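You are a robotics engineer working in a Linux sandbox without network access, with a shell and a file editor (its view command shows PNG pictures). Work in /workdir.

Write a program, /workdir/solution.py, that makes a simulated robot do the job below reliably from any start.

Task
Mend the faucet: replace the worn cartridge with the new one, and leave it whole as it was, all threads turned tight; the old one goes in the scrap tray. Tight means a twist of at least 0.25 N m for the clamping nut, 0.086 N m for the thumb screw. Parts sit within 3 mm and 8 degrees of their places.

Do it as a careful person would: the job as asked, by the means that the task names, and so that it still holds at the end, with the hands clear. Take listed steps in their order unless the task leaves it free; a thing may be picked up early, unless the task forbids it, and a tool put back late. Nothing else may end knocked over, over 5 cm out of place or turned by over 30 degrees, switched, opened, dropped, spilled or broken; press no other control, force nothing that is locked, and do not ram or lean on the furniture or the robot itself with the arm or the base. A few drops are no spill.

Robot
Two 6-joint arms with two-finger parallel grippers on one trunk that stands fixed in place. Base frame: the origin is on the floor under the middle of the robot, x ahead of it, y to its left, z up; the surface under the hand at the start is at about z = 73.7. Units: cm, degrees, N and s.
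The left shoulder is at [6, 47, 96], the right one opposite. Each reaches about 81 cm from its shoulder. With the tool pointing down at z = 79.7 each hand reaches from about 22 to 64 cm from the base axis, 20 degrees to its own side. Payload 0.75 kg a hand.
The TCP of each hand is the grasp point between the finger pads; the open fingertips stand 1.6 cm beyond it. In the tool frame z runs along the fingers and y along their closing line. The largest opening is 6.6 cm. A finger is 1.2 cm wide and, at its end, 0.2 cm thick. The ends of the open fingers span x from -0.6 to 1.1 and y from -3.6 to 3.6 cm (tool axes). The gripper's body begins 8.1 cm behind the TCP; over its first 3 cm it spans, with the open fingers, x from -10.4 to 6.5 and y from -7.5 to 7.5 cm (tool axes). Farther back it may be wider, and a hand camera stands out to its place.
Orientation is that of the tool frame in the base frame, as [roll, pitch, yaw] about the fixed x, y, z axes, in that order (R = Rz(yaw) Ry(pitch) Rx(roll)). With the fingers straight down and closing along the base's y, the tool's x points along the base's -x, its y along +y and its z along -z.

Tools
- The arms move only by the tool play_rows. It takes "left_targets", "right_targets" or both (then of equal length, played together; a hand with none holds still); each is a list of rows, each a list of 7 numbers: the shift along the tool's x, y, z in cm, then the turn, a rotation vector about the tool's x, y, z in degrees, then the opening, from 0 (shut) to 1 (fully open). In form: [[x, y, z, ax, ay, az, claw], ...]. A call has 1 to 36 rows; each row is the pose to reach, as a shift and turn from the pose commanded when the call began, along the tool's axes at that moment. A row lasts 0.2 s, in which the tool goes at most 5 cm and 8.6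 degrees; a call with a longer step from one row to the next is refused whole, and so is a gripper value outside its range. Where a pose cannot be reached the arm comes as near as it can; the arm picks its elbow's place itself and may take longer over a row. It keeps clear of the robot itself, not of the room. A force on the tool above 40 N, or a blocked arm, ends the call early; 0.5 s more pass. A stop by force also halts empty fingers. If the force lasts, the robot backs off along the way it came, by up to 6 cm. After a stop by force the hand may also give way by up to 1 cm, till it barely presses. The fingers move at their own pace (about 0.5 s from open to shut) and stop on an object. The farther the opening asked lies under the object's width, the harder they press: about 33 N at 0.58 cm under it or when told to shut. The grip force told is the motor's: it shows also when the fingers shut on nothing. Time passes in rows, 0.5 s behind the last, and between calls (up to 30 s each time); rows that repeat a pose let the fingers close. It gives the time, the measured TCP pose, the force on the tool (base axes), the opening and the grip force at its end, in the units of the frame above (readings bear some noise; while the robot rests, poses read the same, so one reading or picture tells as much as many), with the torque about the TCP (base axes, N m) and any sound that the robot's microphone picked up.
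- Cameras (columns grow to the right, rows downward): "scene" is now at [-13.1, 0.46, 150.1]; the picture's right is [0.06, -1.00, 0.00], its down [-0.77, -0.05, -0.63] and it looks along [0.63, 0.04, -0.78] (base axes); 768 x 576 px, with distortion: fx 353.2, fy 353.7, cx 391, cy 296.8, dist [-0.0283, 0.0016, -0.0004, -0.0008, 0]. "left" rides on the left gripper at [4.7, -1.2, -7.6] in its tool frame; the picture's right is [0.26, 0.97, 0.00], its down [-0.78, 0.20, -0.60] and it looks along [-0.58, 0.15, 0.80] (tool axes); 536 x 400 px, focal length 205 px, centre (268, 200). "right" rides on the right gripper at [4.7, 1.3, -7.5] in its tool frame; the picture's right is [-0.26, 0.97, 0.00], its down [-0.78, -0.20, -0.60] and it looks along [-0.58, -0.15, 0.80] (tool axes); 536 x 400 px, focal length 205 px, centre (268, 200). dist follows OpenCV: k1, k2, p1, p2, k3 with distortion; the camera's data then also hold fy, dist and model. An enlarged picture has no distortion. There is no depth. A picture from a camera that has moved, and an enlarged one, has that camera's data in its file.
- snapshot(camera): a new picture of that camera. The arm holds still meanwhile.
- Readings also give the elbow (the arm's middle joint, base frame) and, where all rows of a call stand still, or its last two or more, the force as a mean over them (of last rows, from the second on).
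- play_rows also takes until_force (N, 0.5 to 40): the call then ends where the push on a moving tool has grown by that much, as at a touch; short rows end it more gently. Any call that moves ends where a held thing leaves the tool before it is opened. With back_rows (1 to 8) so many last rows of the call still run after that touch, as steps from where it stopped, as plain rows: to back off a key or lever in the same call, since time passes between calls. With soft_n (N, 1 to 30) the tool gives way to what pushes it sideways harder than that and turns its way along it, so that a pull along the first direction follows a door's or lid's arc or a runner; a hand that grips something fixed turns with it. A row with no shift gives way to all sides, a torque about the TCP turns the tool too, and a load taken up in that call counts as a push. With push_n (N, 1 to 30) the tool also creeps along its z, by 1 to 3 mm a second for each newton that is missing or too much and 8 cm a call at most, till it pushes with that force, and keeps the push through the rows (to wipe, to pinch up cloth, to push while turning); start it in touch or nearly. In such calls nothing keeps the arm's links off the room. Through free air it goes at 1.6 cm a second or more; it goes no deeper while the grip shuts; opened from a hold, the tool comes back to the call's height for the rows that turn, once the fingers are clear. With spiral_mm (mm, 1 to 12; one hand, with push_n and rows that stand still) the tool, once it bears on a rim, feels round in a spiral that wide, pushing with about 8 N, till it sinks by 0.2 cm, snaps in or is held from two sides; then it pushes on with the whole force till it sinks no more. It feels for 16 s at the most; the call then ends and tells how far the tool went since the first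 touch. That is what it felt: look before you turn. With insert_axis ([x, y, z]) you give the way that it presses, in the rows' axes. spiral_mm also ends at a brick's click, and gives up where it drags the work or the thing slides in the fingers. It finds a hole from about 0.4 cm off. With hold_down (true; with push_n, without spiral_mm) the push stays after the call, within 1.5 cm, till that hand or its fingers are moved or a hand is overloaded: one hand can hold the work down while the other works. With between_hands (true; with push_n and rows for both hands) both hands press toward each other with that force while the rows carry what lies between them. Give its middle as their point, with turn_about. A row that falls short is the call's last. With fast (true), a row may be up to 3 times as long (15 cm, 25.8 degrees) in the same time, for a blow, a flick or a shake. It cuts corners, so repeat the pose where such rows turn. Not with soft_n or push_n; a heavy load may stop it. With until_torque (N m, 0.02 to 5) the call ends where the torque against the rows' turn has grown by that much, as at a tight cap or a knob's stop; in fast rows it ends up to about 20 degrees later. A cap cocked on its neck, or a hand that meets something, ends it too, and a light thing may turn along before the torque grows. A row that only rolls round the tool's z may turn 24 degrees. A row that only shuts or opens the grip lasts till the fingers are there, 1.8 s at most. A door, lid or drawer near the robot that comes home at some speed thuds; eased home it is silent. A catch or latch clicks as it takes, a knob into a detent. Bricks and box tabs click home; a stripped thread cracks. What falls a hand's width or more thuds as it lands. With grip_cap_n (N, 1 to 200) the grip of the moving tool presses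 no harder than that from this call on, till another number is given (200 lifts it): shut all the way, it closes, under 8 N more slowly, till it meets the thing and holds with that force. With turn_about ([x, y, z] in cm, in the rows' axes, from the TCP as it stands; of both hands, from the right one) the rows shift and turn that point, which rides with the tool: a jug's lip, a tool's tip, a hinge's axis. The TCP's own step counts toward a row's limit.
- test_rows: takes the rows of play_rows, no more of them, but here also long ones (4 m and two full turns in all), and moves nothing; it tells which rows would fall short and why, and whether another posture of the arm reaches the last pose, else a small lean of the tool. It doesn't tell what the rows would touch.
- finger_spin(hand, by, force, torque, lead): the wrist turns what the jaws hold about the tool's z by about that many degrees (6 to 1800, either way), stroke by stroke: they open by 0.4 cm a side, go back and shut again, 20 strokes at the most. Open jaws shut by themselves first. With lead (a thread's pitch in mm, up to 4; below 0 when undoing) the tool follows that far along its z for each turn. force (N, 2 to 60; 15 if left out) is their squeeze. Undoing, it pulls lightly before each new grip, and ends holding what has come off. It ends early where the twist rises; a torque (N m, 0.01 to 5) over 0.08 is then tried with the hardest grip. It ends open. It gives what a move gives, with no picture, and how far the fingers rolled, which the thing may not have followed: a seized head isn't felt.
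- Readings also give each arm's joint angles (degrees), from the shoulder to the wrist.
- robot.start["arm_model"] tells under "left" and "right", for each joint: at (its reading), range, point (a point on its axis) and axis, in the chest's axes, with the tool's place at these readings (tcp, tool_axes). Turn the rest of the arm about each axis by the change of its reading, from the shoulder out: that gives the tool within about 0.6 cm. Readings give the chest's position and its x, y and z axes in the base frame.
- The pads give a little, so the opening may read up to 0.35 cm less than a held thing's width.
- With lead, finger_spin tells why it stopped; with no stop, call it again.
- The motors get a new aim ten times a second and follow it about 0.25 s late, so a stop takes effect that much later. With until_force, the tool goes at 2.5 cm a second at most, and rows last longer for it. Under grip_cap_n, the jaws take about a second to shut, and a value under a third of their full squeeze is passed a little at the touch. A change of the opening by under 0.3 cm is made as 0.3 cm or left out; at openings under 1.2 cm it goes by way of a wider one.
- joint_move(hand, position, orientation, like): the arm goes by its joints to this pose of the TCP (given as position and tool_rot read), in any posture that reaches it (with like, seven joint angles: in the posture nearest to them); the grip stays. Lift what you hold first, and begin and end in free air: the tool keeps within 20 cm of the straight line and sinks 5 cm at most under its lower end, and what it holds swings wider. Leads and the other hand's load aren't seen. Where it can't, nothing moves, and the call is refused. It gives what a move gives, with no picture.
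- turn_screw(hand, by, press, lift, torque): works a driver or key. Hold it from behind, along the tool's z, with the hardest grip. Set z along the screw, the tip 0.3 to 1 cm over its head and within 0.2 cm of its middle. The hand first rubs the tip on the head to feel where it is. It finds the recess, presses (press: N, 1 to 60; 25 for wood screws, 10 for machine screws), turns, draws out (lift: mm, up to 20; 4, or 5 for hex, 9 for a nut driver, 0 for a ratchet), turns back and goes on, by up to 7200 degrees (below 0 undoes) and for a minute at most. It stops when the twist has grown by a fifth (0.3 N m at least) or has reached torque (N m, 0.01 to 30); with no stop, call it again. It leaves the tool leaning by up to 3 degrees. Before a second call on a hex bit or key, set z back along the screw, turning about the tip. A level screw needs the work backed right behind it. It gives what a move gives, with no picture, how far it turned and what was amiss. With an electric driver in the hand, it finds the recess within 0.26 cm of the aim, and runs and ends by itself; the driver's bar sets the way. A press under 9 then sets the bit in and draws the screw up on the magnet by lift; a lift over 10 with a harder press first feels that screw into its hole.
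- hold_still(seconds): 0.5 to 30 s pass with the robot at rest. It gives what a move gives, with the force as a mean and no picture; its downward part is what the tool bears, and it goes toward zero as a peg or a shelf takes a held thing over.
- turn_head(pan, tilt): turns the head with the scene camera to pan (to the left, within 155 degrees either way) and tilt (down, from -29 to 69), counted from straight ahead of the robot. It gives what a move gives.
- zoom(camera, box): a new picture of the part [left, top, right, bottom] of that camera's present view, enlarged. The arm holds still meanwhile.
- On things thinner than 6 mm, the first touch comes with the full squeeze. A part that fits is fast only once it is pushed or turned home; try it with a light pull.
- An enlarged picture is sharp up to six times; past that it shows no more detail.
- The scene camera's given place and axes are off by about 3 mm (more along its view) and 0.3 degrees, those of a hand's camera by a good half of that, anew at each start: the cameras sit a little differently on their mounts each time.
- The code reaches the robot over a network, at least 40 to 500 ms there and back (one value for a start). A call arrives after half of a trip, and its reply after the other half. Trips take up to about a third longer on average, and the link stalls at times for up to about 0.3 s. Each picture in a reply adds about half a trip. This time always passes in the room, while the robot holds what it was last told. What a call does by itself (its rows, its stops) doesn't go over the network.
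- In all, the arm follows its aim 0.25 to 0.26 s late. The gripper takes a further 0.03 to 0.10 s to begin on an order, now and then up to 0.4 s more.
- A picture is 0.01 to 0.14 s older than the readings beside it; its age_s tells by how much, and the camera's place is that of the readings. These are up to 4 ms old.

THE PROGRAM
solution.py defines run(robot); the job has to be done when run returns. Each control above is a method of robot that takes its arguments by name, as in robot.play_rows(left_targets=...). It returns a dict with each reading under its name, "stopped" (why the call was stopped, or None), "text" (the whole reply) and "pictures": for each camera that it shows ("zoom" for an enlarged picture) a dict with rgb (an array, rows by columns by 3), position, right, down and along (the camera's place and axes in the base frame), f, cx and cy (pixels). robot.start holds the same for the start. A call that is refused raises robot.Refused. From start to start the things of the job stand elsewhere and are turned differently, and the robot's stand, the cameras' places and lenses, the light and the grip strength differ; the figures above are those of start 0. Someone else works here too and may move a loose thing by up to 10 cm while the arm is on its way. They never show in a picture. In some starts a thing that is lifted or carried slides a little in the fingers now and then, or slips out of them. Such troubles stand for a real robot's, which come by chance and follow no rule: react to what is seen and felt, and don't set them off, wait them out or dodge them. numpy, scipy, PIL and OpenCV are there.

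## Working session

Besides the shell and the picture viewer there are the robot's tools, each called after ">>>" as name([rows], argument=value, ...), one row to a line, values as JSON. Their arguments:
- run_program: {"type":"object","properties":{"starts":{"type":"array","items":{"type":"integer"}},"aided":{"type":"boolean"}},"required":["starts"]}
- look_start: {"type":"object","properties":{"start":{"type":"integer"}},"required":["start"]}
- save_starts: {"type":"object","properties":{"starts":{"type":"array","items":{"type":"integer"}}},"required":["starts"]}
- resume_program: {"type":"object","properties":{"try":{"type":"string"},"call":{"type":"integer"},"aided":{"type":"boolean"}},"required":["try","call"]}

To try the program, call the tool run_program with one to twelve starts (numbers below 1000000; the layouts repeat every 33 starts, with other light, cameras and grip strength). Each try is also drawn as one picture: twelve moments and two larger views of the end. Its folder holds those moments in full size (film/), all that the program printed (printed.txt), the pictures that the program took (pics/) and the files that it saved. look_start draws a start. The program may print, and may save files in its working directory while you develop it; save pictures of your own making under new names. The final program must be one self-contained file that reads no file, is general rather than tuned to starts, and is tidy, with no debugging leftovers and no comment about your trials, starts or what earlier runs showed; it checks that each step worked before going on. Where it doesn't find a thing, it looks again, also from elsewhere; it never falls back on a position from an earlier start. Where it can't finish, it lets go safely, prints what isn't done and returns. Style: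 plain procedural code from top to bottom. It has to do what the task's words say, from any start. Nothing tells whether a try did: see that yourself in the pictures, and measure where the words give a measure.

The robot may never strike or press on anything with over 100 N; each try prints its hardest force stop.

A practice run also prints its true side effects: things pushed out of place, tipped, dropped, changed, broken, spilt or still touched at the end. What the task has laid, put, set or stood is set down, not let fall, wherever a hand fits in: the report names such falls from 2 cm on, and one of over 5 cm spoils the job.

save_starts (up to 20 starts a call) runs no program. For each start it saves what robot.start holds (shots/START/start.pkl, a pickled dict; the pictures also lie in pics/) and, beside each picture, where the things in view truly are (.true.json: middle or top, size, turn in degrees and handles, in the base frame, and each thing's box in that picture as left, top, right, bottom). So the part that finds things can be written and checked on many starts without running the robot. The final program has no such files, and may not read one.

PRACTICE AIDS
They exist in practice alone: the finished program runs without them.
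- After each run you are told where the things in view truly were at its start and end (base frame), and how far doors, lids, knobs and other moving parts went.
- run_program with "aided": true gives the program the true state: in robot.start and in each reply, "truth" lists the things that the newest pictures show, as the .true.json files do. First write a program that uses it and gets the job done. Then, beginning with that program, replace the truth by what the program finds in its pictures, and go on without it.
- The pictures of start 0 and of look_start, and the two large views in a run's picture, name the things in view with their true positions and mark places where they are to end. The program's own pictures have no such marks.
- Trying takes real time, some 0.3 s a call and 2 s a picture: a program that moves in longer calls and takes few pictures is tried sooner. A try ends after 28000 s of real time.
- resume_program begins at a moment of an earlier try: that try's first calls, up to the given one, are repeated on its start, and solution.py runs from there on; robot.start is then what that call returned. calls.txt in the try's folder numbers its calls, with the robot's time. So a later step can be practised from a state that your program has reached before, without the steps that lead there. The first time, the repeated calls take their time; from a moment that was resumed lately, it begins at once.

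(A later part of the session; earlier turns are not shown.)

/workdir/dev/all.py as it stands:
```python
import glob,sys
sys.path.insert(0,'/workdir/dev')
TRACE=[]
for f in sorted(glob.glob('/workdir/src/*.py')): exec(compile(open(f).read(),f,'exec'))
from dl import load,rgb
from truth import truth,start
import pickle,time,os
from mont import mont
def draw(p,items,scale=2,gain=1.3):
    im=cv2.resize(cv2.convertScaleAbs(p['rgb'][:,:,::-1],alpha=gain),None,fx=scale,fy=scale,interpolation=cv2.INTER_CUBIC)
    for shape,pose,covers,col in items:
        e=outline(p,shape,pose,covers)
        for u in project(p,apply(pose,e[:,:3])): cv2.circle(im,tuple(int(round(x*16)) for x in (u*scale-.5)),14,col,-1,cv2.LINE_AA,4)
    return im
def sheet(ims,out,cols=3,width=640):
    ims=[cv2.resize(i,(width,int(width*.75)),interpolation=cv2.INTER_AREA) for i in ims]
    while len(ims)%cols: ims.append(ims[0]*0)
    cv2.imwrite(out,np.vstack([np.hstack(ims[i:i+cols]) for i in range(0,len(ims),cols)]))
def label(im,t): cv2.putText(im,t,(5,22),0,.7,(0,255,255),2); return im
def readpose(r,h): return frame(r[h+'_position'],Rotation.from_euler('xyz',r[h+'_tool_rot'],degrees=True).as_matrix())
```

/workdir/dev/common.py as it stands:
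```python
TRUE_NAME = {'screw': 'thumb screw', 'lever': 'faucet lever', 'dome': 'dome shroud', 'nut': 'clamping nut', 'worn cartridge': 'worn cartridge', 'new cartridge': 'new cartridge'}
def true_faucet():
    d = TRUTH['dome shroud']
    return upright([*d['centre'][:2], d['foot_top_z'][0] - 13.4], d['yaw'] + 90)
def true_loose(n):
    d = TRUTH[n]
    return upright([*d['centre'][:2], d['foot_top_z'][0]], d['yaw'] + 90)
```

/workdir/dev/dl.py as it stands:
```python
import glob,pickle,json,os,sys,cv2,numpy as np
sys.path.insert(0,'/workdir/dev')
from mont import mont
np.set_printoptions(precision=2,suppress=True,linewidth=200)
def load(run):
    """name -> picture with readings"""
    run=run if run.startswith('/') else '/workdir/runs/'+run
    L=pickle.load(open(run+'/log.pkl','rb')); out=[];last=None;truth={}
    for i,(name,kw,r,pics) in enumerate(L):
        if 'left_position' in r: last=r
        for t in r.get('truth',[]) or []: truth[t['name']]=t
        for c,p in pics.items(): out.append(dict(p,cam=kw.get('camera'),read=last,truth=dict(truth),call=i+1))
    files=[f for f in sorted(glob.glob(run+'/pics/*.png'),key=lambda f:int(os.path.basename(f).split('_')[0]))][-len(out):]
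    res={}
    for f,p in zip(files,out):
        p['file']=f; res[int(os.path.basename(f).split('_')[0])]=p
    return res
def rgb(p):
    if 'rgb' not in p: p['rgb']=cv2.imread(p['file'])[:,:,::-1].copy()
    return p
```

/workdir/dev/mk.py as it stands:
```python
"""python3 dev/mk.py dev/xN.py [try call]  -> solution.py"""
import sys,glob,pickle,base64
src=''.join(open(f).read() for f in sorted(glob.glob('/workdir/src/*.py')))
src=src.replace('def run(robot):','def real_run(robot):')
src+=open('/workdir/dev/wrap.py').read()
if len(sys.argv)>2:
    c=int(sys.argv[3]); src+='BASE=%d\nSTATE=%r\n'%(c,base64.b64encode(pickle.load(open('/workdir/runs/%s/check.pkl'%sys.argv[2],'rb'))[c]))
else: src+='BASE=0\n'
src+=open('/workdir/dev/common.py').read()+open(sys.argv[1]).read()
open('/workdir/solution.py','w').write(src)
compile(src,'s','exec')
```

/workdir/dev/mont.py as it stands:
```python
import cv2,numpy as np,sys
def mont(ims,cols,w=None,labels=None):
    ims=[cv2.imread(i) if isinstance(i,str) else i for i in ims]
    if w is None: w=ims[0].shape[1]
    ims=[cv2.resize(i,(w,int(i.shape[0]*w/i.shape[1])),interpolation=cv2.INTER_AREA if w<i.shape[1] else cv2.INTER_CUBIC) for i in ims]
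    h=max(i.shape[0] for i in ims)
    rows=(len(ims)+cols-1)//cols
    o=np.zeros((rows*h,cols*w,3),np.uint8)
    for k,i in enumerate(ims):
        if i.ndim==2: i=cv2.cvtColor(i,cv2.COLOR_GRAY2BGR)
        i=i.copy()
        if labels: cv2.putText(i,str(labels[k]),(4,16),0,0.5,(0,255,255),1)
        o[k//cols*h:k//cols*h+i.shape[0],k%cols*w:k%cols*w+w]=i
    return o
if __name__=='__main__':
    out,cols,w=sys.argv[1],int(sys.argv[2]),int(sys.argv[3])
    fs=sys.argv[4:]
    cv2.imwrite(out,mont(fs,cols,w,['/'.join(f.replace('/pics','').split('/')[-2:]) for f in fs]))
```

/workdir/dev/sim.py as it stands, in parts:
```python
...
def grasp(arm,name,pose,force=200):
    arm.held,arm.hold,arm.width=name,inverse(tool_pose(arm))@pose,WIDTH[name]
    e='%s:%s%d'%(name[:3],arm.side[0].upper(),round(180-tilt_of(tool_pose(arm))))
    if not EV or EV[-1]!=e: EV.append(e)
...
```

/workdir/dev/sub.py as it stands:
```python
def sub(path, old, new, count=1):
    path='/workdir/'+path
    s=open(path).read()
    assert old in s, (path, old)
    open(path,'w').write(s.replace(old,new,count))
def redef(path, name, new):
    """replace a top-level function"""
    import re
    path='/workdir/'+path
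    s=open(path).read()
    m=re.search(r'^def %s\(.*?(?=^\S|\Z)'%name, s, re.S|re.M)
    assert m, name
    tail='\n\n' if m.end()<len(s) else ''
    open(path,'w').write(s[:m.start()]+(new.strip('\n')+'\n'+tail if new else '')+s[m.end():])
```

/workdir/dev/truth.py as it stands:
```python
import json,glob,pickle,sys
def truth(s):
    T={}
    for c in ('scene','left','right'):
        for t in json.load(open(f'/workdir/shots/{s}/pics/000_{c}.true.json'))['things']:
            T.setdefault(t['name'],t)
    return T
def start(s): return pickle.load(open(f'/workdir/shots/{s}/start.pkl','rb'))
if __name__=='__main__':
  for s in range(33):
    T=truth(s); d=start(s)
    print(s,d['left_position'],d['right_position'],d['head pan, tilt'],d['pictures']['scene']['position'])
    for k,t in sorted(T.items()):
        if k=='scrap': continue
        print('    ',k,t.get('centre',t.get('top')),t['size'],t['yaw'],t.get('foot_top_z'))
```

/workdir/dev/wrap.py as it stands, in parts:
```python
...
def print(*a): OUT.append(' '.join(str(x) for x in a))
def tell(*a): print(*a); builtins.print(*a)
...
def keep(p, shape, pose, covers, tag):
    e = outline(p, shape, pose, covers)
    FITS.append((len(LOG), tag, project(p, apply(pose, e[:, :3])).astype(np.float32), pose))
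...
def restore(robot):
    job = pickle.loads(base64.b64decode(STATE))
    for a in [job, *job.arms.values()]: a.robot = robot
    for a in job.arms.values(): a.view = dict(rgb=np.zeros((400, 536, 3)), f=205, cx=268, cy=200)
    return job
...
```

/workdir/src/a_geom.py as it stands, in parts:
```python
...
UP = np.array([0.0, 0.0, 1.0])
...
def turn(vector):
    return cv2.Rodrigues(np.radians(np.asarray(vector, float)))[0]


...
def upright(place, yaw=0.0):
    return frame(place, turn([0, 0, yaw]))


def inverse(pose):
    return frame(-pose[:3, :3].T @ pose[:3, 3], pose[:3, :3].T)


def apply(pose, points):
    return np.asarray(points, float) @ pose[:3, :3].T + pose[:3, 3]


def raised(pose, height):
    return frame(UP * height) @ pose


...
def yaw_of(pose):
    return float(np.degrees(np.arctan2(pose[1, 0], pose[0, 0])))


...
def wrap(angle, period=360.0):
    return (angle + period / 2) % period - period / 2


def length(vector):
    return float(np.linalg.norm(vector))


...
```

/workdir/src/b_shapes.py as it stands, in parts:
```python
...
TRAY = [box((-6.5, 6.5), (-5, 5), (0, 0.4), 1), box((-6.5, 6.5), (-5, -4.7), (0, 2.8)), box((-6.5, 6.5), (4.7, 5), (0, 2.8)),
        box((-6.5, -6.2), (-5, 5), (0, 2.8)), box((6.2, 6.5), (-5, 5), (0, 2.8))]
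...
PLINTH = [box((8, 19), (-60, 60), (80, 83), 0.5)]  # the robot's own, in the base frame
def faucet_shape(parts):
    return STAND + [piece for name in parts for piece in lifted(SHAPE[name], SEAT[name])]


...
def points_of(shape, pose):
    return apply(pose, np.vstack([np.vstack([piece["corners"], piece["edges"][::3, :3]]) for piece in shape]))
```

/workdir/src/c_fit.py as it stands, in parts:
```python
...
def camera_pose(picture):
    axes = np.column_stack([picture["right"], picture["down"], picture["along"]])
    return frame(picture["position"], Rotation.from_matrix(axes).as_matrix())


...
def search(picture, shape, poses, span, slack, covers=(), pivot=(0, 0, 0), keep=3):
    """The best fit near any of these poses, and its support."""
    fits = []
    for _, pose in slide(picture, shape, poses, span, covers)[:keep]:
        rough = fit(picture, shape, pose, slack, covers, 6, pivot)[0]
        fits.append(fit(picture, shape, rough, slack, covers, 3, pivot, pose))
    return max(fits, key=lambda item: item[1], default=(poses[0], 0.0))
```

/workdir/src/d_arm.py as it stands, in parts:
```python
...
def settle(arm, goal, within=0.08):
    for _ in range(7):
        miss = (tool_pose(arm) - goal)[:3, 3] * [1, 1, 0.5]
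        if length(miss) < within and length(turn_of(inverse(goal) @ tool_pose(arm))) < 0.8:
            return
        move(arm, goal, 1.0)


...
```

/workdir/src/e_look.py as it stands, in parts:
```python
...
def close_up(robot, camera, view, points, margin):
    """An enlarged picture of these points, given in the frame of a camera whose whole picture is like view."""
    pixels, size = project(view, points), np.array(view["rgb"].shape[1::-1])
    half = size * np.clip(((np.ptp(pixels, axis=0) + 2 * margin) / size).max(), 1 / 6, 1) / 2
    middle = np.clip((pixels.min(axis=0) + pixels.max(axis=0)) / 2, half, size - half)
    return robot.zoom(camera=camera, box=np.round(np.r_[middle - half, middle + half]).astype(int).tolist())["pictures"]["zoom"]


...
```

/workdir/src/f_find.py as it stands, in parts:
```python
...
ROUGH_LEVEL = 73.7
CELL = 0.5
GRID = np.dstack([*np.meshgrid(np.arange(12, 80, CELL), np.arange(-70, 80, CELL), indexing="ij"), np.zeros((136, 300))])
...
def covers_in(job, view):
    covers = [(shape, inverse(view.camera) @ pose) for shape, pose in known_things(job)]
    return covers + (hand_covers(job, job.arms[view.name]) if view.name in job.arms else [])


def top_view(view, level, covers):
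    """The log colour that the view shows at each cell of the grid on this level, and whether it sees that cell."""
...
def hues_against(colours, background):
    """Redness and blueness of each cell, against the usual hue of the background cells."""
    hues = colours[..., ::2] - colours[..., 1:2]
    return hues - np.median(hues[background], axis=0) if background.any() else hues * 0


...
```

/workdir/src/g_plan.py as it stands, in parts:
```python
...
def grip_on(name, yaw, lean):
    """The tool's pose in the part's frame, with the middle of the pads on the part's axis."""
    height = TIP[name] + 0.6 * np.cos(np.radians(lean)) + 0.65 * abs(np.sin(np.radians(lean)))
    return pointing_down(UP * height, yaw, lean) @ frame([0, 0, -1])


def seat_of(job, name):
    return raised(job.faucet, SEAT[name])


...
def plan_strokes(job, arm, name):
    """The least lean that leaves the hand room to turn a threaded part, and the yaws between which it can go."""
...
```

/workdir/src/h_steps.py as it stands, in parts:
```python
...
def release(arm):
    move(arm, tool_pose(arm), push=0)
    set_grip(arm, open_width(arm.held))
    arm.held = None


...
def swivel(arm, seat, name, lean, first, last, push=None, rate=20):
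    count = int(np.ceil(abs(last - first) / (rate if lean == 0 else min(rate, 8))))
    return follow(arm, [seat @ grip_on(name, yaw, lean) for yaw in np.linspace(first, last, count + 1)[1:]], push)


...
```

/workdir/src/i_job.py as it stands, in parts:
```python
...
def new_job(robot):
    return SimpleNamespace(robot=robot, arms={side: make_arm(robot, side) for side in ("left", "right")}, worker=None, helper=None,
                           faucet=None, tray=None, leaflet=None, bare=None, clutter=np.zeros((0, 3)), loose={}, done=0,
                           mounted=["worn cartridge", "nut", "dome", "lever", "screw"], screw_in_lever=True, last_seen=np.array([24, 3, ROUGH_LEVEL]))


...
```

```bash
cd /workdir && sed -n 112,160p runs/025_start5/dev.txt | grep -v "down" | cut -c1-150; cat > dev/x9.py <<'E'
def main(robot):
    job = restore(robot); arm = job.worker; name = job.mounted[-1]
    lean, low, high = plan_strokes(job, arm, name); seat = seat_of(job, name); y = high
    for f in (16, 22, 200, 200):
        grasp(arm, name, seat, f)
        for k in range(7):
            d = 2 if k < 2 else 4 if name == 'nut' else 7
            swivel(arm, seat, name, lean, y, y - d, 0, 3); y -= d
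            T = [arm.torque[2]] + [robot.hold_still(seconds=0.5)[arm.side + '_torque'][2] for _ in range(2)]
            tell(f, y - high, T, '%.2f' % (TRACE[-1][4] - TRACE[-1][5])[5], robot.last[arm.side + '_grasp_force'], TRUTH[TRUE_NAME[name]]['yaw'])
        release(arm); settle(arm, seat @ grip_on(name, y, lean), 0.15)
E
python3 dev/mk.py dev/x9.py 025_start0 480
```

```text
     true worn cartridge [31.0, -4.3, 77.8] -95.0 0 [74.5, 81.1]
== checkpoint 177 deliver worn cartridge
   sight 0.70 [-0.09  0.6  -0.14 -1.79 -2.23  1.05] [-0.    0.   -0.   -0.06 -0.02 -0.04]
   sight 0.73 [ 0.04  0.01  0.   -0.18  0.36  0.17] [ 0.    0.   -0.   -0.06  0.11  0.05]
   sight 0.65 [ 0.03 -0.   -0.06 -0.25 -0.31 -0.38] [ 0.01  0.01 -0.03 -0.07 -0.1  -0.14]
   loose worn cartridge 0.59 [31.24 -4.41 74.18] change [-0.32  0.11  0.2 ] [ 0.42  0.03 -2.45]
   loose worn cartridge 0.57 [31.26 -4.37 74.15] change [ 0.02  0.08 -0.03] [ 0.36 -0.02  0.75]
[195] grasp worn cartridge t 304.4 [31.26 -4.32 80.35] z [0.11 0.05] yaw 85.1 F [2.88, 5.57, -1.07] T [-0.26, 0.07, 0.01] w 1.84 32.8
Trying again: the fingers didn't get hold of the worn cartridge.
[196] MISHAP the fingers didn't get hold of the worn cartridge
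== checkpoint 196 deliver worn cartridge
   loose worn cartridge 0.58 [31.33 -4.32 74.14] change [ 0.07  0.08 -0.01] [ 0.33 -0.09 -0.29]
   loose worn cartridge 0.56 [31.32 -4.31 74.21] change [-0.    0.04  0.07] [ 0.64 -0.08  0.63]
[205] grasp worn cartridge t 315.0 [31.3  -4.43 80.31] z [ 0.01 -0.13] yaw 85.4 F [-4.98, -9.09, 1.86] T [0.07, -0.1, 0.03] w 1.84 32.9
Trying again: the fingers didn't get hold of the worn cartridge.
[206] MISHAP the fingers didn't get hold of the worn cartridge
== checkpoint 206 deliver worn cartridge
   loose worn cartridge 0.58 [31.31 -4.32 74.15] change [-0.    0.05 -0.05] [ 0.36 -0.01 -1.3 ]
   loose worn cartridge 0.59 [31.33 -4.34 74.18] change [0.02 0.02 0.02] [ 0.45 -0.02  1.04]
[216] grasp worn cartridge t 326.4 [31.38 -4.28 80.58] z [ 0.08 -0.05] yaw 85.0 F [-3.13, -5.01, 2.94] T [-0.18, 0.01, 0.0] w 0.88 32.9
   hold worn cartridge 0.49 [-0.07 -0.05  6.27] change [-0.17 -0.1  -0.14] [ 0.49 -1.19  1.58]
     true worn cartridge [31.0, -4.4, 80.8] -96.0 0 [77.5, 84.1]
   hold worn cartridge 0.54 [-0.05  0.    6.21] change [ 0.01  0.05 -0.06] [-0.55  0.16  2.82]
     true worn cartridge [49.0, -16.4, 78.2] -166.0 0 [74.9, 81.5]
== checkpoint 226 deliver new cartridge
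   loose new cartridge 0.72 [42.34 -6.13 74.18] change [-0.32 -0.01  0.01] [ 0.39 -0.18 -0.73]
   loose new cartridge 0.69 [42.33 -6.13 74.21] change [0.02 0.04 0.03] [ 0.46 -0.21  0.2 ]
[240] grasp new cartridge t 354.4 [42.53 -6.08 80.62] z [0.49 0.05] yaw 65.6 F [-7.1, -8.82, -0.39] T [0.27, -0.09, -0.02] w 0.88 32.7
   hold new cartridge 0.58 [ 0.08 -0.05  6.28] change [-0.12 -0.26 -0.13] [ 0.91 -0.53  0.43]
     true new cartridge [42.4, -5.8, 81.0] 66.0 1 [77.6, 84.3]
   hold new cartridge 0.56 [ 0.09 -0.05  6.27] change [ 0.01  0.   -0.01] [ 0.05  0.14 -0.22]
     true new cartridge [31.4, -3.7, 77.8] 90.0 0 [74.5, 81.1]
== checkpoint 250 deliver new cartridge
   loose new cartridge 0.71 [31.83 -3.85 74.18] change [ 0.21 -0.01 -0.08] [-0.11  0.31  0.01]
   loose new cartridge 0.61 [31.83 -3.85 74.19] change [-0.03 -0.01  0.01] [-0.25  0.59  0.18]
[269] grasp new cartridge t 393.5 [31.86 -3.71 80.34] z [-0.17  0.35] yaw 179.0 F [6.11, -11.8, -1.86] T [-0.35, -0.06, 0.01] w 0.88 32.4
   hold new cartridge 0.51 [-0.09  0.04  6.26] change [-0.14 -0.11  0.11] [0.48 0.28 2.41]
     true new cartridge [31.3, -3.5, 80.8] 89.0 0 [77.5, 84.1]
   hold new cartridge 0.63 [-0.08  0.02  6.18] change [ 0.01 -0.01 -0.08] [-0.51 -0.84 -0.22]
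```

>>> resume_program(try="025_start0", call=480, aided=true)

```text
start 0: the program ran to its end; ended at 911 s after 97 calls; force stops 0; side effects: none; picture: runs/026_start0/film.png
truly, at the start (base frame, cm): new cartridge middle [24.6, 6.8, 77.0], turned -55.0 degrees; faucet lever middle [35.5, 14.4, 92.4], turned -96.0 degrees; dome shroud middle [38.8, 14.0, 88.8], turned -96.0 degrees; thumb screw middle [38.8, 14.0, 93.4], turned -96.0 degrees; scrap top [33.6, -10.4, 74.1], turned 138.0 degrees; scrap tray middle [33.6, -10.4, 75.1], turned 138.0 degrees; leaflet middle [58.4, -4.1, 86.9], turned -107.0 degrees; drilled block middle [26.0, 35.5, 74.8], turned -96.0 degrees
truly, at the end (base frame, cm): new cartridge middle [38.8, 14.0, 89.6], turned 87.0 degrees; faucet lever middle [42.2, 13.8, 92.4], turned 87.0 degrees; dome shroud middle [38.8, 14.0, 88.8], turned -179.0 degrees; thumb screw middle [38.8, 14.0, 93.4], turned -174.0 degrees; worn cartridge middle [33.5, -9.9, 77.4], turned -149.0 degrees; scrap top [33.6, -10.4, 74.1], turned 138.0 degrees; leaflet middle [58.4, -4.1, 86.9], turned -107.0 degrees; drilled block middle [26.0, 35.5, 74.8], turned -96.0 degrees; scrap tray middle [33.6, -10.4, 75.1], turned 138.0 degrees; dehumidifier switch middle [39.9, -47.4, 72.9], turned to -0.0 degrees (shut 0.0, open 50.0); humidity dial middle [38.0, -70.4, 72.7], turned to 0.0 degrees (shut 0.0, open 180.0)
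truly, parts that move: dehumidifier switch turns from 0 (shut) to 50 (open) degrees: -0 at the start, -0 to -0 on the way, -0 at the end; humidity dial turns from 0 (shut) to 180 (open) degrees: 0 at the start, 0 to 0 on the way, 0 at the end
16 -2 [np.float64(0.13), 0.11, 0.07] 0.53 14.2 -160.0
16 -4 [np.float64(0.14), 0.13, 0.11] 0.48 14.1 -160.0
16 -11 [np.float64(0.06), 0.1, 0.07] 0.86 14.6 -161.0
16 -18 [np.float64(0.16), 0.09, 0.1] 1.00 14.2 -161.0
16 -25 [np.float64(0.14), 0.11, 0.1] 0.71 14.5 -161.0
16 -32 [np.float64(0.08), 0.08, 0.06] 0.55 14.1 -161.0
16 -39 [np.float64(0.17), 0.12, 0.12] 0.81 14.2 -161.0
22 -41 [np.float64(0.18), 0.09, 0.14] 0.92 19.4 -162.0
22 -43 [np.float64(0.17), 0.17, 0.11] 0.96 19.2 -162.0
22 -50 [np.float64(0.12), 0.15, 0.11] 1.07 19.2 -163.0
22 -57 [np.float64(0.07), 0.07, 0.08] 0.62 18.1 -163.0
22 -64 [np.float64(0.15), 0.14, 0.16] 1.04 19.1 -163.0
22 -71 [np.float64(0.19), 0.14, 0.16] 1.15 19.4 -164.0
22 -78 [np.float64(0.06), 0.09, 0.09] 0.53 19.3 -164.0
200 -80 [np.float64(0.1), 0.06, 0.03] 0.80 32.5 -164.0
200 -82 [np.float64(0.13), 0.07, 0.08] 0.74 32.7 -164.0
200 -89 [np.float64(0.21), 0.16, 0.17] 1.48 32.8 -165.0
200 -96 [np.float64(0.24), 0.23, 0.18] 1.74 32.4 -169.0
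200 -103 [np.float64(0.27), 0.26, 0.22] 1.15 32.9 -171.0
200 -110 [np.float64(0.1), 0.09, 0.07] 0.56 33.0 -171.0
200 -117 [np.float64(0.2), 0.17, 0.19] 1.49 32.8 -172.0
200 -119 [np.float64(0.22), 0.22, 0.21] 1.66 32.8 -172.0
200 -121 [np.float64(0.26), 0.19, 0.16] 1.58 33.7 -172.0
200 -128 [np.float64(0.23), 0.19, 0.17] 1.25 33.0 -173.0
200 -135 [np.float64(0.1), 0.1, 0.06] 0.75 33.1 -173.0
200 -142 [np.float64(0.2), 0.17, 0.17] 1.46 32.7 -173.0
200 -149 [np.float64(0.17), 0.17, 0.13] 0.93 32.5 -174.0
200 -156 [np.float64(0.19), 0.16, 0.13] 0.95 33.1 -174.0
calls 97 pictures 0 real 188 s
```

```bash
cd /workdir && sed -i 's/tell(f, y - high, T,/tell(f, y - high, np.array(T),/; s/for f in (16, 22, 200, 200)/for f in (22, 200, 200)/' dev/x9.py && python3 dev/mk.py dev/x9.py 025_start0 330 && cat > tmp/t.py <<'E'
exec(open('/workdir/dev/all.py').read())
ims=[]
for s in (0,2,7,9,14,21,33,37,45,52,61,64):
    p=start(s)['pictures']['scene']; view=SimpleNamespace(name='scene',picture=p,camera=camera_pose(p))
    col,seen=top_view(view,ROUGH_LEVEL+6.13,[(PLINTH,inverse(view.camera))])
    d=truth(s)['dome shroud']; F=upright([*d['centre'][:2],0], d['yaw'] + 90); G=apply(inverse(F),GRID)
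    slab=(abs(G[...,0])<7)&(abs(G[...,1])<9.5)&(abs(G[...,1])>4); tab=seen&(abs(G[...,1]-18)<6)&(abs(G[...,0])<10)
    print(s,np.exp(np.median(col[slab],0)).round(),np.exp(np.median(col[tab],0)).round())
    ims.append((np.exp(col)*1.6*seen[...,None]).clip(0,255).astype(np.uint8)[::-1,::-1,::-1][:,50:250])
sheet(ims,'tmp/a.png',4,400)
E
python3 tmp/t.py
```

```text
0 [38. 35. 31.] [42. 57. 53.]
2 [58. 51. 46.] [67. 90. 84.]
7 [53. 47. 42.] [57. 75. 70.]
9 [58. 52. 45.] [67. 91. 82.]
14 [65. 59. 55.] [74. 99. 96.]
21 [47. 43. 37.] [52. 70. 62.]
33 [36. 31. 27.] [36. 44. 39.]
37 [55. 49. 43.] [69. 94. 88.]
45 [40. 34. 29.] [35. 44. 38.]
52 [42. 35. 29.] [45. 55. 48.]
61 [55. 52. 45.] [57. 74. 66.]
64 [50. 42. 37.] [66. 84. 77.]
```

>>> resume_program(try="025_start0", call=330, aided=true)

```text
start 0: the program ran to its end; ended at 548 s after 4 calls; force stops 0; side effects: tp nut is still touched; picture: runs/027_start0/film.png
truly, at the start (base frame, cm): new cartridge middle [24.6, 6.8, 77.0], turned -55.0 degrees; faucet lever middle [35.5, 14.4, 92.4], turned -96.0 degrees; dome shroud middle [38.8, 14.0, 88.8], turned -96.0 degrees; thumb screw middle [38.8, 14.0, 93.4], turned -96.0 degrees; scrap top [33.6, -10.4, 74.1], turned 138.0 degrees; scrap tray middle [33.6, -10.4, 75.1], turned 138.0 degrees; leaflet middle [58.4, -4.1, 86.9], turned -107.0 degrees; drilled block middle [26.0, 35.5, 74.8], turned -96.0 degrees
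truly, at the end (base frame, cm): new cartridge middle [38.8, 14.0, 89.6], turned 88.0 degrees; faucet lever middle [39.5, 33.1, 75.2], turned -47.0 degrees; clamping nut middle [38.8, 14.0, 88.6], turned -93.0 degrees; dome shroud middle [55.4, 33.6, 75.4], turned -115.0 degrees; thumb screw middle [42.0, 35.4, 76.2], turned 128.0 degrees; worn cartridge middle [33.5, -9.9, 77.4], turned -149.0 degrees; scrap top [33.6, -10.4, 74.1], turned 138.0 degrees; leaflet middle [58.4, -4.1, 86.9], turned -107.0 degrees; drilled block middle [26.0, 35.5, 74.8], turned -96.0 degrees; scrap tray middle [33.6, -10.4, 75.1], turned 138.0 degrees; dehumidifier switch middle [39.9, -47.4, 72.9], turned to -0.0 degrees (shut 0.0, open 50.0); humidity dial middle [38.0, -70.4, 72.7], turned to 0.0 degrees (shut 0.0, open 180.0)
truly, parts that move: dehumidifier switch turns from 0 (shut) to 50 (open) degrees: -0 at the start, -0 to -0 on the way, -0 at the end; humidity dial turns from 0 (shut) to 180 (open) degrees: 0 at the start, 0 to 0 on the way, 0 at the end
Traceback (most recent call last):
  File "solution.py", line 1357, in run
    try: main(Logged(robot))
         ~~~~^^^^^^^^^^^^^^^
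  File "solution.py", line 1381, in main
    tell(f, y - high, np.array(T), '%.2f' % (TRACE[-1][4] - TRACE[-1][5])[5], robot.last[arm.side + '_grasp_force'], TRUTH[TRUE_NAME[name]]['yaw'])
                                                                                                                     ~~~~~^^^^^^^^^^^^^^^^^
KeyError: 'clamping nut'

calls 4 pictures 0 real 8 s
```

View /workdir/tmp/a.png

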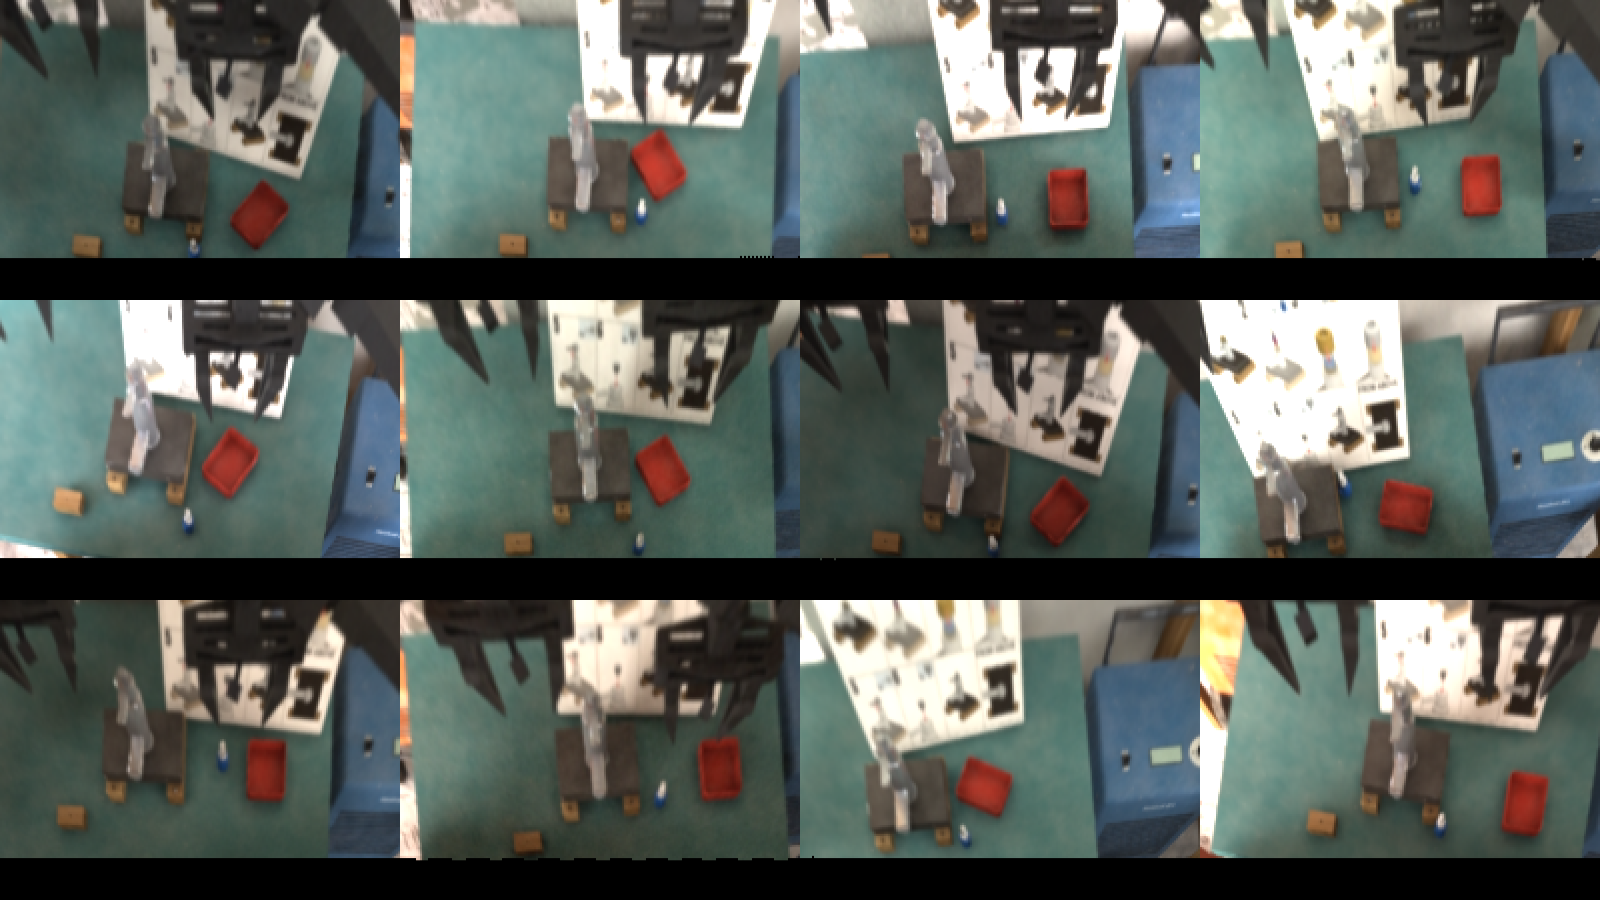

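```bash
cd /workdir && sed -i 's/name = job.mounted\[-1\]$/name = job.mounted[-1]; robot.snapshot(camera=arm.side)/' dev/x9.py && python3 dev/mk.py dev/x9.py 025_start0 330 && python3 - <<'E'
exec(open('dev/sub.py').read())
redef('src/f_find.py','find_faucet','''
def rectangles(vote, half, count):
    """The best places for a rectangle with positive votes within it and negative ones round it, as (score, pose)."""
    offsets = np.dstack(np.meshgrid(*[np.arange(-30, 31) * CELL] * 2, indexing="ij"))
    scores = []
    for yaw in range(0, 180, 5):
        outside = (abs(offsets @ turn([0, 0, yaw])[:2, :2]) - half).max(axis=2)
        inner, border = (cv2.filter2D(vote.astype(np.float32), -1, mask / (outside < 0).sum()) for mask in (outside < 0, abs(outside - 0.8) < 0.8))
        scores.append(np.where(inner > 0.18, inner - border, 0))
    yaws, scores = np.argmax(scores, axis=0) * 5, np.max(scores, axis=0)
    peaks = np.argwhere((scores == ndimage.maximum_filter(scores, 21)) & (scores > 0.25))
    return sorted([(scores[i, j], upright(GRID[i, j], yaws[i, j])) for i, j in peaks], key=lambda item: -item[0])[:count]


def slab_places(job, view):
    """Places where something like the stand's dark slab lies on the green table."""
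    colours, seen = top_view(view, ROUGH_LEVEL + 5.5, covers_in(job, view))
    green = seen & (colours[..., 1] - colours[..., 0] > 0.12) & (colours[..., 1] - colours[..., 2] > -0.12)
    if not green.any():
        return []
    redness, shade = hues_against(colours, green)[..., 0], colours[..., 1] - np.median(colours[green][:, 1])
    slab = (abs(redness - 0.43) < 0.22) & (abs(shade + 0.45) < 0.5)
    return [raised(pose, ROUGH_LEVEL) for _, pose in rectangles(seen * np.where(slab, 1, np.where(redness < 0.15, -1, -0.3)), (8, 10.3), 4)]


def find_faucet(job, view):
    shape, back = faucet_shape(job.mounted), inverse(view.camera)
    for rough in slab_places(job, view):
        picture = close_up(job.robot, view.name, view.whole, points_of(shape, back @ rough), 18)
        fits = []
        for side in (0, 90, 180, 270):
            guesses = [back @ rough @ upright(UP * height, side + yaw) for height in (-1, 1) for yaw in range(-14, 15, 2)]
            fits.append(search(picture, shape, guesses, 48, [3, 3, 3, 0.3, 0.3, 5], [(PLINTH, back)], (0, 0, 8), 2))
        pose, support = max(fits, key=lambda item: item[1])
        keep(picture, shape, pose, [], "faucet %.2f" % support); print("faucet", np.array([f[1] for f in fits]))  # dev
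        if support > 0.45:
            pose = view.camera @ pose
            return upright(apply(pose, UP * 8) - UP * 8, yaw_of(pose))
    return None
''')
redef('src/f_find.py','find_tray','''
def find_tray(job, view):
    colours, seen = top_view(view, job.faucet[2, 3] + 1.5, [cover for cover in covers_in(job, view) if cover[0] is not TRAY])
    red = seen & (colours[..., 0] - colours[..., 1] > 0.7) & (colours[..., 1] - colours[..., 2] < 0.35)
    table = seen & (np.linalg.norm(hues_against(colours, seen & job.bare & ~red), axis=2) < 0.2)
    for score, pose in rectangles(1.0 * red - table, (6.7, 5.2), 1):
        print("tray %.2f" % score, pose[:2, 3], yaw_of(pose))  # dev
        return raised(pose, job.faucet[2, 3])
    return None
''')
E
cat > tmp/t.py <<'E'
exec(open('/workdir/dev/all.py').read())
out=[]
for s in sorted(int(x) for x in os.listdir('shots')):
    p=start(s)['pictures']['scene']; view=SimpleNamespace(name='scene',picture=p,camera=camera_pose(p))
    d=truth(s).get('dome shroud')
    if not d: continue
    F=upright([*d['centre'][:2],0], d['yaw'] + 90)
    job=new_job(SimpleNamespace(start=start(s)))
    r=[(i,length((q-F)[:2,3]),wrap(yaw_of(q)-yaw_of(F),180)) for i,q in enumerate(slab_places(job,view))]
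    r=[x for x in r if x[1]<6]
    out.append('%d:'%s+('#%d %.1f %.0f'%r[0] if r else 'NONE'))
print(' | '.join(out))
E
python3 tmp/t.py
```

```text
0:#0 0.9 1 | 1:#0 0.2 0 | 2:#0 0.1 2 | 3:#0 0.7 -3 | 4:#0 1.0 11 | 5:#0 0.6 0 | 6:#0 0.8 -1 | 7:#0 0.9 2 | 8:#0 1.0 0 | 9:#0 1.0 2 | 10:#0 0.5 2 | 11:#1 0.5 -1 | 12:#0 0.4 2 | 13:#0 0.6 -1 | 14:#0 1.1 5 | 15:#1 0.5 1 | 16:#2 1.3 6 | 17:#0 0.2 0 | 18:#0 0.4 2 | 19:#0 1.0 0 | 20:#0 1.2 0 | 21:#0 0.3 -3 | 22:#0 0.6 1 | 23:#0 0.9 0 | 24:#0 1.4 -3 | 25:#0 1.0 1 | 26:#1 1.2 -2 | 27:#0 1.6 1 | 28:#0 0.4 4 | 29:#0 1.0 0 | 30:#0 1.3 -2 | 31:#1 0.3 -1 | 32:#0 1.1 1 | 33:NONE | 34:#0 0.3 0 | 35:#0 0.1 2 | 36:#0 1.3 2 | 37:#1 1.0 1 | 38:#1 0.9 0 | 39:#0 0.5 -1 | 40:#0 1.6 -3 | 41:#0 0.6 0 | 42:#0 0.6 -3 | 43:#0 0.5 2 | 44:#0 0.1 -1 | 45:#0 1.2 2 | 46:#0 1.2 4 | 47:#1 0.9 10 | 48:#0 2.5 1 | 49:#0 0.7 1 | 50:#0 0.6 0 | 51:#0 0.5 2 | 52:#0 0.4 0 | 53:#0 0.1 0 | 54:#0 0.8 -3 | 55:#0 1.1 1 | 56:#0 1.0 0 | 57:#0 0.2 2 | 58:#0 6.0 -89 | 59:#1 0.5 -2 | 60:#0 0.8 6 | 61:#0 1.8 -1 | 62:#0 1.5 0 | 63:#0 1.3 -2 | 64:#0 0.5 -1 | 65:#0 0.4 1 | 69:#0 0.4 2 | 70:#2 0.5 11 | 93:#1 0.2 1 | 102:#0 0.7 2 | 103:#0 0.5 11 | 126:#0 0.9 1 | 135:#0 0.2 -8 | 136:#0 5.0 81 | 159:#1 0.9 6 | 169:#0 0.0 11 | 202:#1 4.3 86 | 1000:#0 0.5 2 | 5003:#0 1.1 0
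```

>>> resume_program(try="025_start0", call=330, aided=true)

```text
start 0: the program ran to its end; ended at 632 s after 77 calls; force stops 0; side effects: none; picture: runs/028_start0/film.png
truly, at the start (base frame, cm): new cartridge middle [24.6, 6.8, 77.0], turned -55.0 degrees; faucet lever middle [35.5, 14.4, 92.4], turned -96.0 degrees; dome shroud middle [38.8, 14.0, 88.8], turned -96.0 degrees; thumb screw middle [38.8, 14.0, 93.4], turned -96.0 degrees; scrap top [33.6, -10.4, 74.1], turned 138.0 degrees; scrap tray middle [33.6, -10.4, 75.1], turned 138.0 degrees; leaflet middle [58.4, -4.1, 86.9], turned -107.0 degrees; drilled block middle [26.0, 35.5, 74.8], turned -96.0 degrees
truly, at the end (base frame, cm): new cartridge middle [38.8, 14.0, 89.6], turned 87.0 degrees; faucet lever middle [39.5, 33.1, 75.2], turned -47.0 degrees; clamping nut middle [38.8, 14.0, 88.6], turned -99.0 degrees; dome shroud middle [55.4, 33.6, 75.4], turned -115.0 degrees; thumb screw middle [42.0, 35.4, 76.2], turned 128.0 degrees; worn cartridge middle [33.5, -9.9, 77.4], turned -149.0 degrees; scrap top [33.6, -10.4, 74.1], turned 138.0 degrees; leaflet middle [58.4, -4.1, 86.9], turned -107.0 degrees; drilled block middle [26.0, 35.5, 74.8], turned -96.0 degrees; scrap tray middle [33.6, -10.4, 75.1], turned 138.0 degrees; dehumidifier switch middle [39.9, -47.4, 72.9], turned to -0.0 degrees (shut 0.0, open 50.0); humidity dial middle [38.0, -70.4, 72.7], turned to 0.0 degrees (shut 0.0, open 180.0)
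truly, parts that move: dehumidifier switch turns from 0 (shut) to 50 (open) degrees: -0 at the start, -0 to -0 on the way, -0 at the end; humidity dial turns from 0 (shut) to 180 (open) degrees: 0 at the start, 0 to 0 on the way, 0 at the end
22 -2 [0.17 0.17 0.15] 1.10 19.3 -93.0
22 -4 [0.3  0.3  0.29] 2.19 18.4 -93.0
22 -8 [0.44 0.41 0.4 ] 2.64 17.8 -93.0
22 -12 [0.38 0.41 0.35] 2.30 19.3 -93.0
22 -16 [0.16 0.14 0.14] 0.63 19.0 -93.0
22 -20 [0.31 0.27 0.32] 1.59 17.8 -93.0
22 -24 [0.36 0.41 0.38] 2.29 18.1 -94.0
200 -26 [0.27 0.29 0.3 ] 1.62 33.0 -94.0
200 -28 [0.42 0.38 0.37] 2.47 32.2 -94.0
200 -32 [0.68 0.63 0.59] 3.69 32.9 -94.0
200 -36 [0.81 0.77 0.74] 4.85 33.1 -95.0
200 -40 [0.67 0.69 0.68] 3.81 32.9 -96.0
200 -44 [0.34 0.37 0.33] 2.07 32.9 -96.0
200 -48 [0.52 0.52 0.53] 2.89 32.3 -96.0
200 -50 [0.2  0.22 0.23] 1.49 32.9 -96.0
200 -52 [0.36 0.33 0.33] 1.89 32.3 -96.0
200 -56 [0.58 0.59 0.53] 3.56 32.5 -97.0
200 -60 [0.84 0.79 0.76] 4.54 32.9 -97.0
200 -64 [0.7  0.65 0.66] 4.09 33.5 -98.0
200 -68 [0.61 0.38 0.42] 3.15 32.6 -98.0
200 -72 [0.59 0.59 0.55] 3.41 32.5 -99.0
calls 77 pictures 1 real 113 s
```

```bash
cd /workdir && python3 - <<'E'
exec(open('dev/sub.py').read())
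sub('src/f_find.py','''    green = seen & (colours[..., 1] - colours[..., 0] > 0.12) & (colours[..., 1] - colours[..., 2] > -0.12)
''','''    green = seen & (colours[..., 1] - colours[..., 0] > 0.1) & (colours[..., 1] - colours[..., 2] > -0.12) & (np.linalg.norm(GRID, axis=2) < 60)
''')
sub('src/f_find.py','(abs(redness - 0.43) < 0.22) & (abs(shade + 0.45) < 0.5)','(abs(redness - 0.43) < 0.24) & (abs(shade + 0.55) < 0.65)')
E
python3 tmp/t.py | tr '|' '\n' | grep -v "#[01] [01]\." | tr '\n' '|'; cat > tmp/t2.py <<'E'
exec(open('/workdir/dev/all.py').read())
keep=lambda *a:0
for run in sorted(glob.glob('runs/02[45]*')):
    run=run[5:]; P=load(run); Z=[q for q in P.values() if 'zoom' in q['file']]; p=rgb(Z[0])
    Fs=[f for f in pickle.load(open(f'/workdir/runs/{run}/fits.pkl','rb')) if 'faucet' in f[1]]
    z=rgb([q for q in Z if q['call']<=Fs[-1][0]][-1])
    close_up=lambda *a:z
    job=new_job(SimpleNamespace(start=start(0))); view=SimpleNamespace(name='scene',picture=p,camera=camera_pose(p),whole=None)
    t0=time.time(); F=find_faucet(job,view); d=p['truth']['dome shroud']
    print(run,len(slab_places(job,view)),F[:3,3]-[*d['centre'][:2],d['foot_top_z'][0]-13.4],'%.1f'%wrap(yaw_of(F)-d['yaw']-90),'%.1f s'%(time.time()-t0))
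E
python3 tmp/t2.py
```

```text
 6:#2 0.8 4 | 33:NONE | 48:#2 5.1 -89 | 52:#2 0.4 0 | 58:#0 6.0 -89 | 70:#2 4.6 -89 | 135:#2 0.2 -8 | 136:NONE | 202:#1 4.3 86 |faucet [0.55 0.34 0.64 0.35]
024_start16 1 [-0.72  0.07  0.5 ] -0.2 3.3 s
faucet [0.64 0.31 0.55 0.31]
024_start25 3 [-0.51 -0.2  -0.24] 0.3 3.1 s
faucet [0.65 0.34 0.56 0.33]
024_start28 3 [0.43 0.32 0.08] -0.2 3.1 s
faucet [0.61 0.3  0.52 0.3 ]
024_start3 3 [ 0.17 -0.17  0.02] -0.5 3.1 s
faucet [0.52 0.34 0.6  0.34]
024_start4 1 [ 0.34 -0.03 -0.23] -0.0 3.0 s
faucet [0.55 0.3  0.66 0.32]
024_start58 1 [-0.14  0.08 -0.32] 0.5 3.1 s
faucet [0.12 0.09 0.12 0.1 ]
faucet [0. 0. 0. 0.]
faucet [0. 0. 0. 0.]
faucet [0. 0. 0. 0.]Traceback (most recent call last):
  File "/workdir/tmp/t2.py", line 10, in <module>
    print(run,len(slab_places(job,view)),F[:3,3]-[*d['centre'][:2],d['foot_top_z'][0]-13.4],'%.1f'%wrap(yaw_of(F)-d['yaw']-90),'%.1f s'%(time.time()-t0))
                                         ~^^^^^^
TypeError: 'NoneType' object is not subscriptable
```

```bash
cd /workdir && cat > tmp/t3.py <<'E'
exec(open('/workdir/dev/all.py').read())
ims=[]
_r=rectangles
def rectangles(vote,half,count):
    r=_r(vote,half,9); print([(round(float(a),2),b[:2,3]) for a,b in r])
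    ims.append(cv2.cvtColor((vote*127+128).astype(np.uint8)[::-1,::-1].copy(),cv2.COLOR_GRAY2BGR)); return r
for s in (33,136,48):
    p=start(s)['pictures']['scene']; view=SimpleNamespace(name='scene',picture=p,camera=camera_pose(p))
    slab_places(new_job(SimpleNamespace(start=start(s))),view)
for run in ('025_start0','024_start4','024_start25'):
    p=rgb([q for q in load(run).values() if 'zoom' in q['file']][0]); view=SimpleNamespace(name='scene',picture=p,camera=camera_pose(p))
    slab_places(new_job(SimpleNamespace(start=start(s))),view)
sheet(ims,'tmp/a.png',3,400)
E
python3 tmp/t3.py
```

```text
[(0.86, array([ 78. , -36.5])), (0.83, array([ 48. , -55.5])), (0.82, array([ 70.5, -43. ])), (0.76, array([ 45. , -68.5])), (0.74, array([39.5, 14. ])), (0.72, array([ 76., -11.])), (0.71, array([76.5,  0.5])), (0.6, array([ 79.5, -70. ])), (0.6, array([ 79.5, -69.5]))]
[(0.78, array([ 73., -19.])), (0.72, array([ 72. , -30.5])), (0.72, array([79.5, 79.5])), (0.71, array([78.5, 31. ])), (0.7, array([42.5, -5. ])), (0.53, array([79.5, 15. ])), (0.43, array([ 38. , -68.5])), (0.41, array([ 12., -70.])), (0.41, array([ 12. , -69.5]))]
[(0.89, array([ 48.5, -68. ])), (0.84, array([79.5, -7.5])), (0.83, array([51. ,  3.5])), (0.8, array([ 77.5, -56.5])), (0.71, array([ 77.5, -20. ])), (0.34, array([ 12., -70.]))]
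[(0.95, array([39. , 13.5])), (0.44, array([72.5, 79.5])), (0.43, array([79.5, 17.5])), (0.43, array([76.5, 65.5]))]
[(0.79, array([45., -2.]))]
[(1.02, array([38.5, 16.5])), (0.35, array([79.5, 68. ])), (0.32, array([70., 72.]))]
```

View /workdir/tmp/a.png

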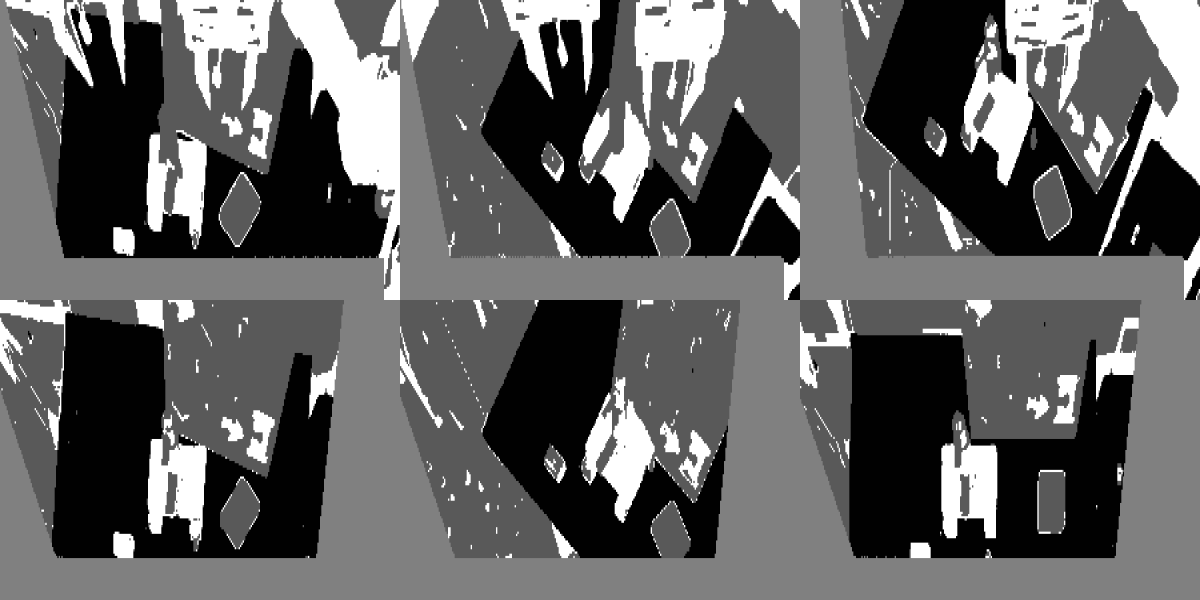

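```bash
cd /workdir && python3 - <<'E'
exec(open('dev/sub.py').read())
sub('src/f_find.py','(8, 10.3), 4)]','(8, 10.3), 6)]')
sub('src/f_find.py','points_of(shape, back @ rough), 18)','points_of(shape, back @ rough), 22)')
sub('src/f_find.py','for yaw in range(-14, 15, 2)]','for yaw in range(-22, 23, 2)]')
sub('src/f_find.py','guesses, 48, [3, 3, 3','guesses, 80, [3, 3, 3')
E
cat > tmp/t.py <<'E'
exec(open('/workdir/dev/all.py').read())
ims=[]
for run,a,b in (('025_start0',205,237),('025_start5',226,290)):
    P={p['call']:p for p in load(run).values()}
    for c,tag,U,pose in pickle.load(open(f'/workdir/runs/{run}/fits.pkl','rb')):
        if a<c<=b and 'seat' not in tag:
            im=cv2.imread(P[max(k for k in P if k<=c)]['file']); m=U.mean(0); h=np.ptp(U,axis=0).max()*.6
            im=cv2.getRectSubPix(im,(int(h*8/3),int(2*h)),tuple(map(float,m)))
            ims.append(label(cv2.resize(cv2.convertScaleAbs(im,alpha=1.4),(440,330),interpolation=cv2.INTER_CUBIC),'%d %s'%(c,tag)))
sheet(ims[:12],'tmp/a.png',4,400)
E
python3 tmp/t.py
```

```text
(no output)
```

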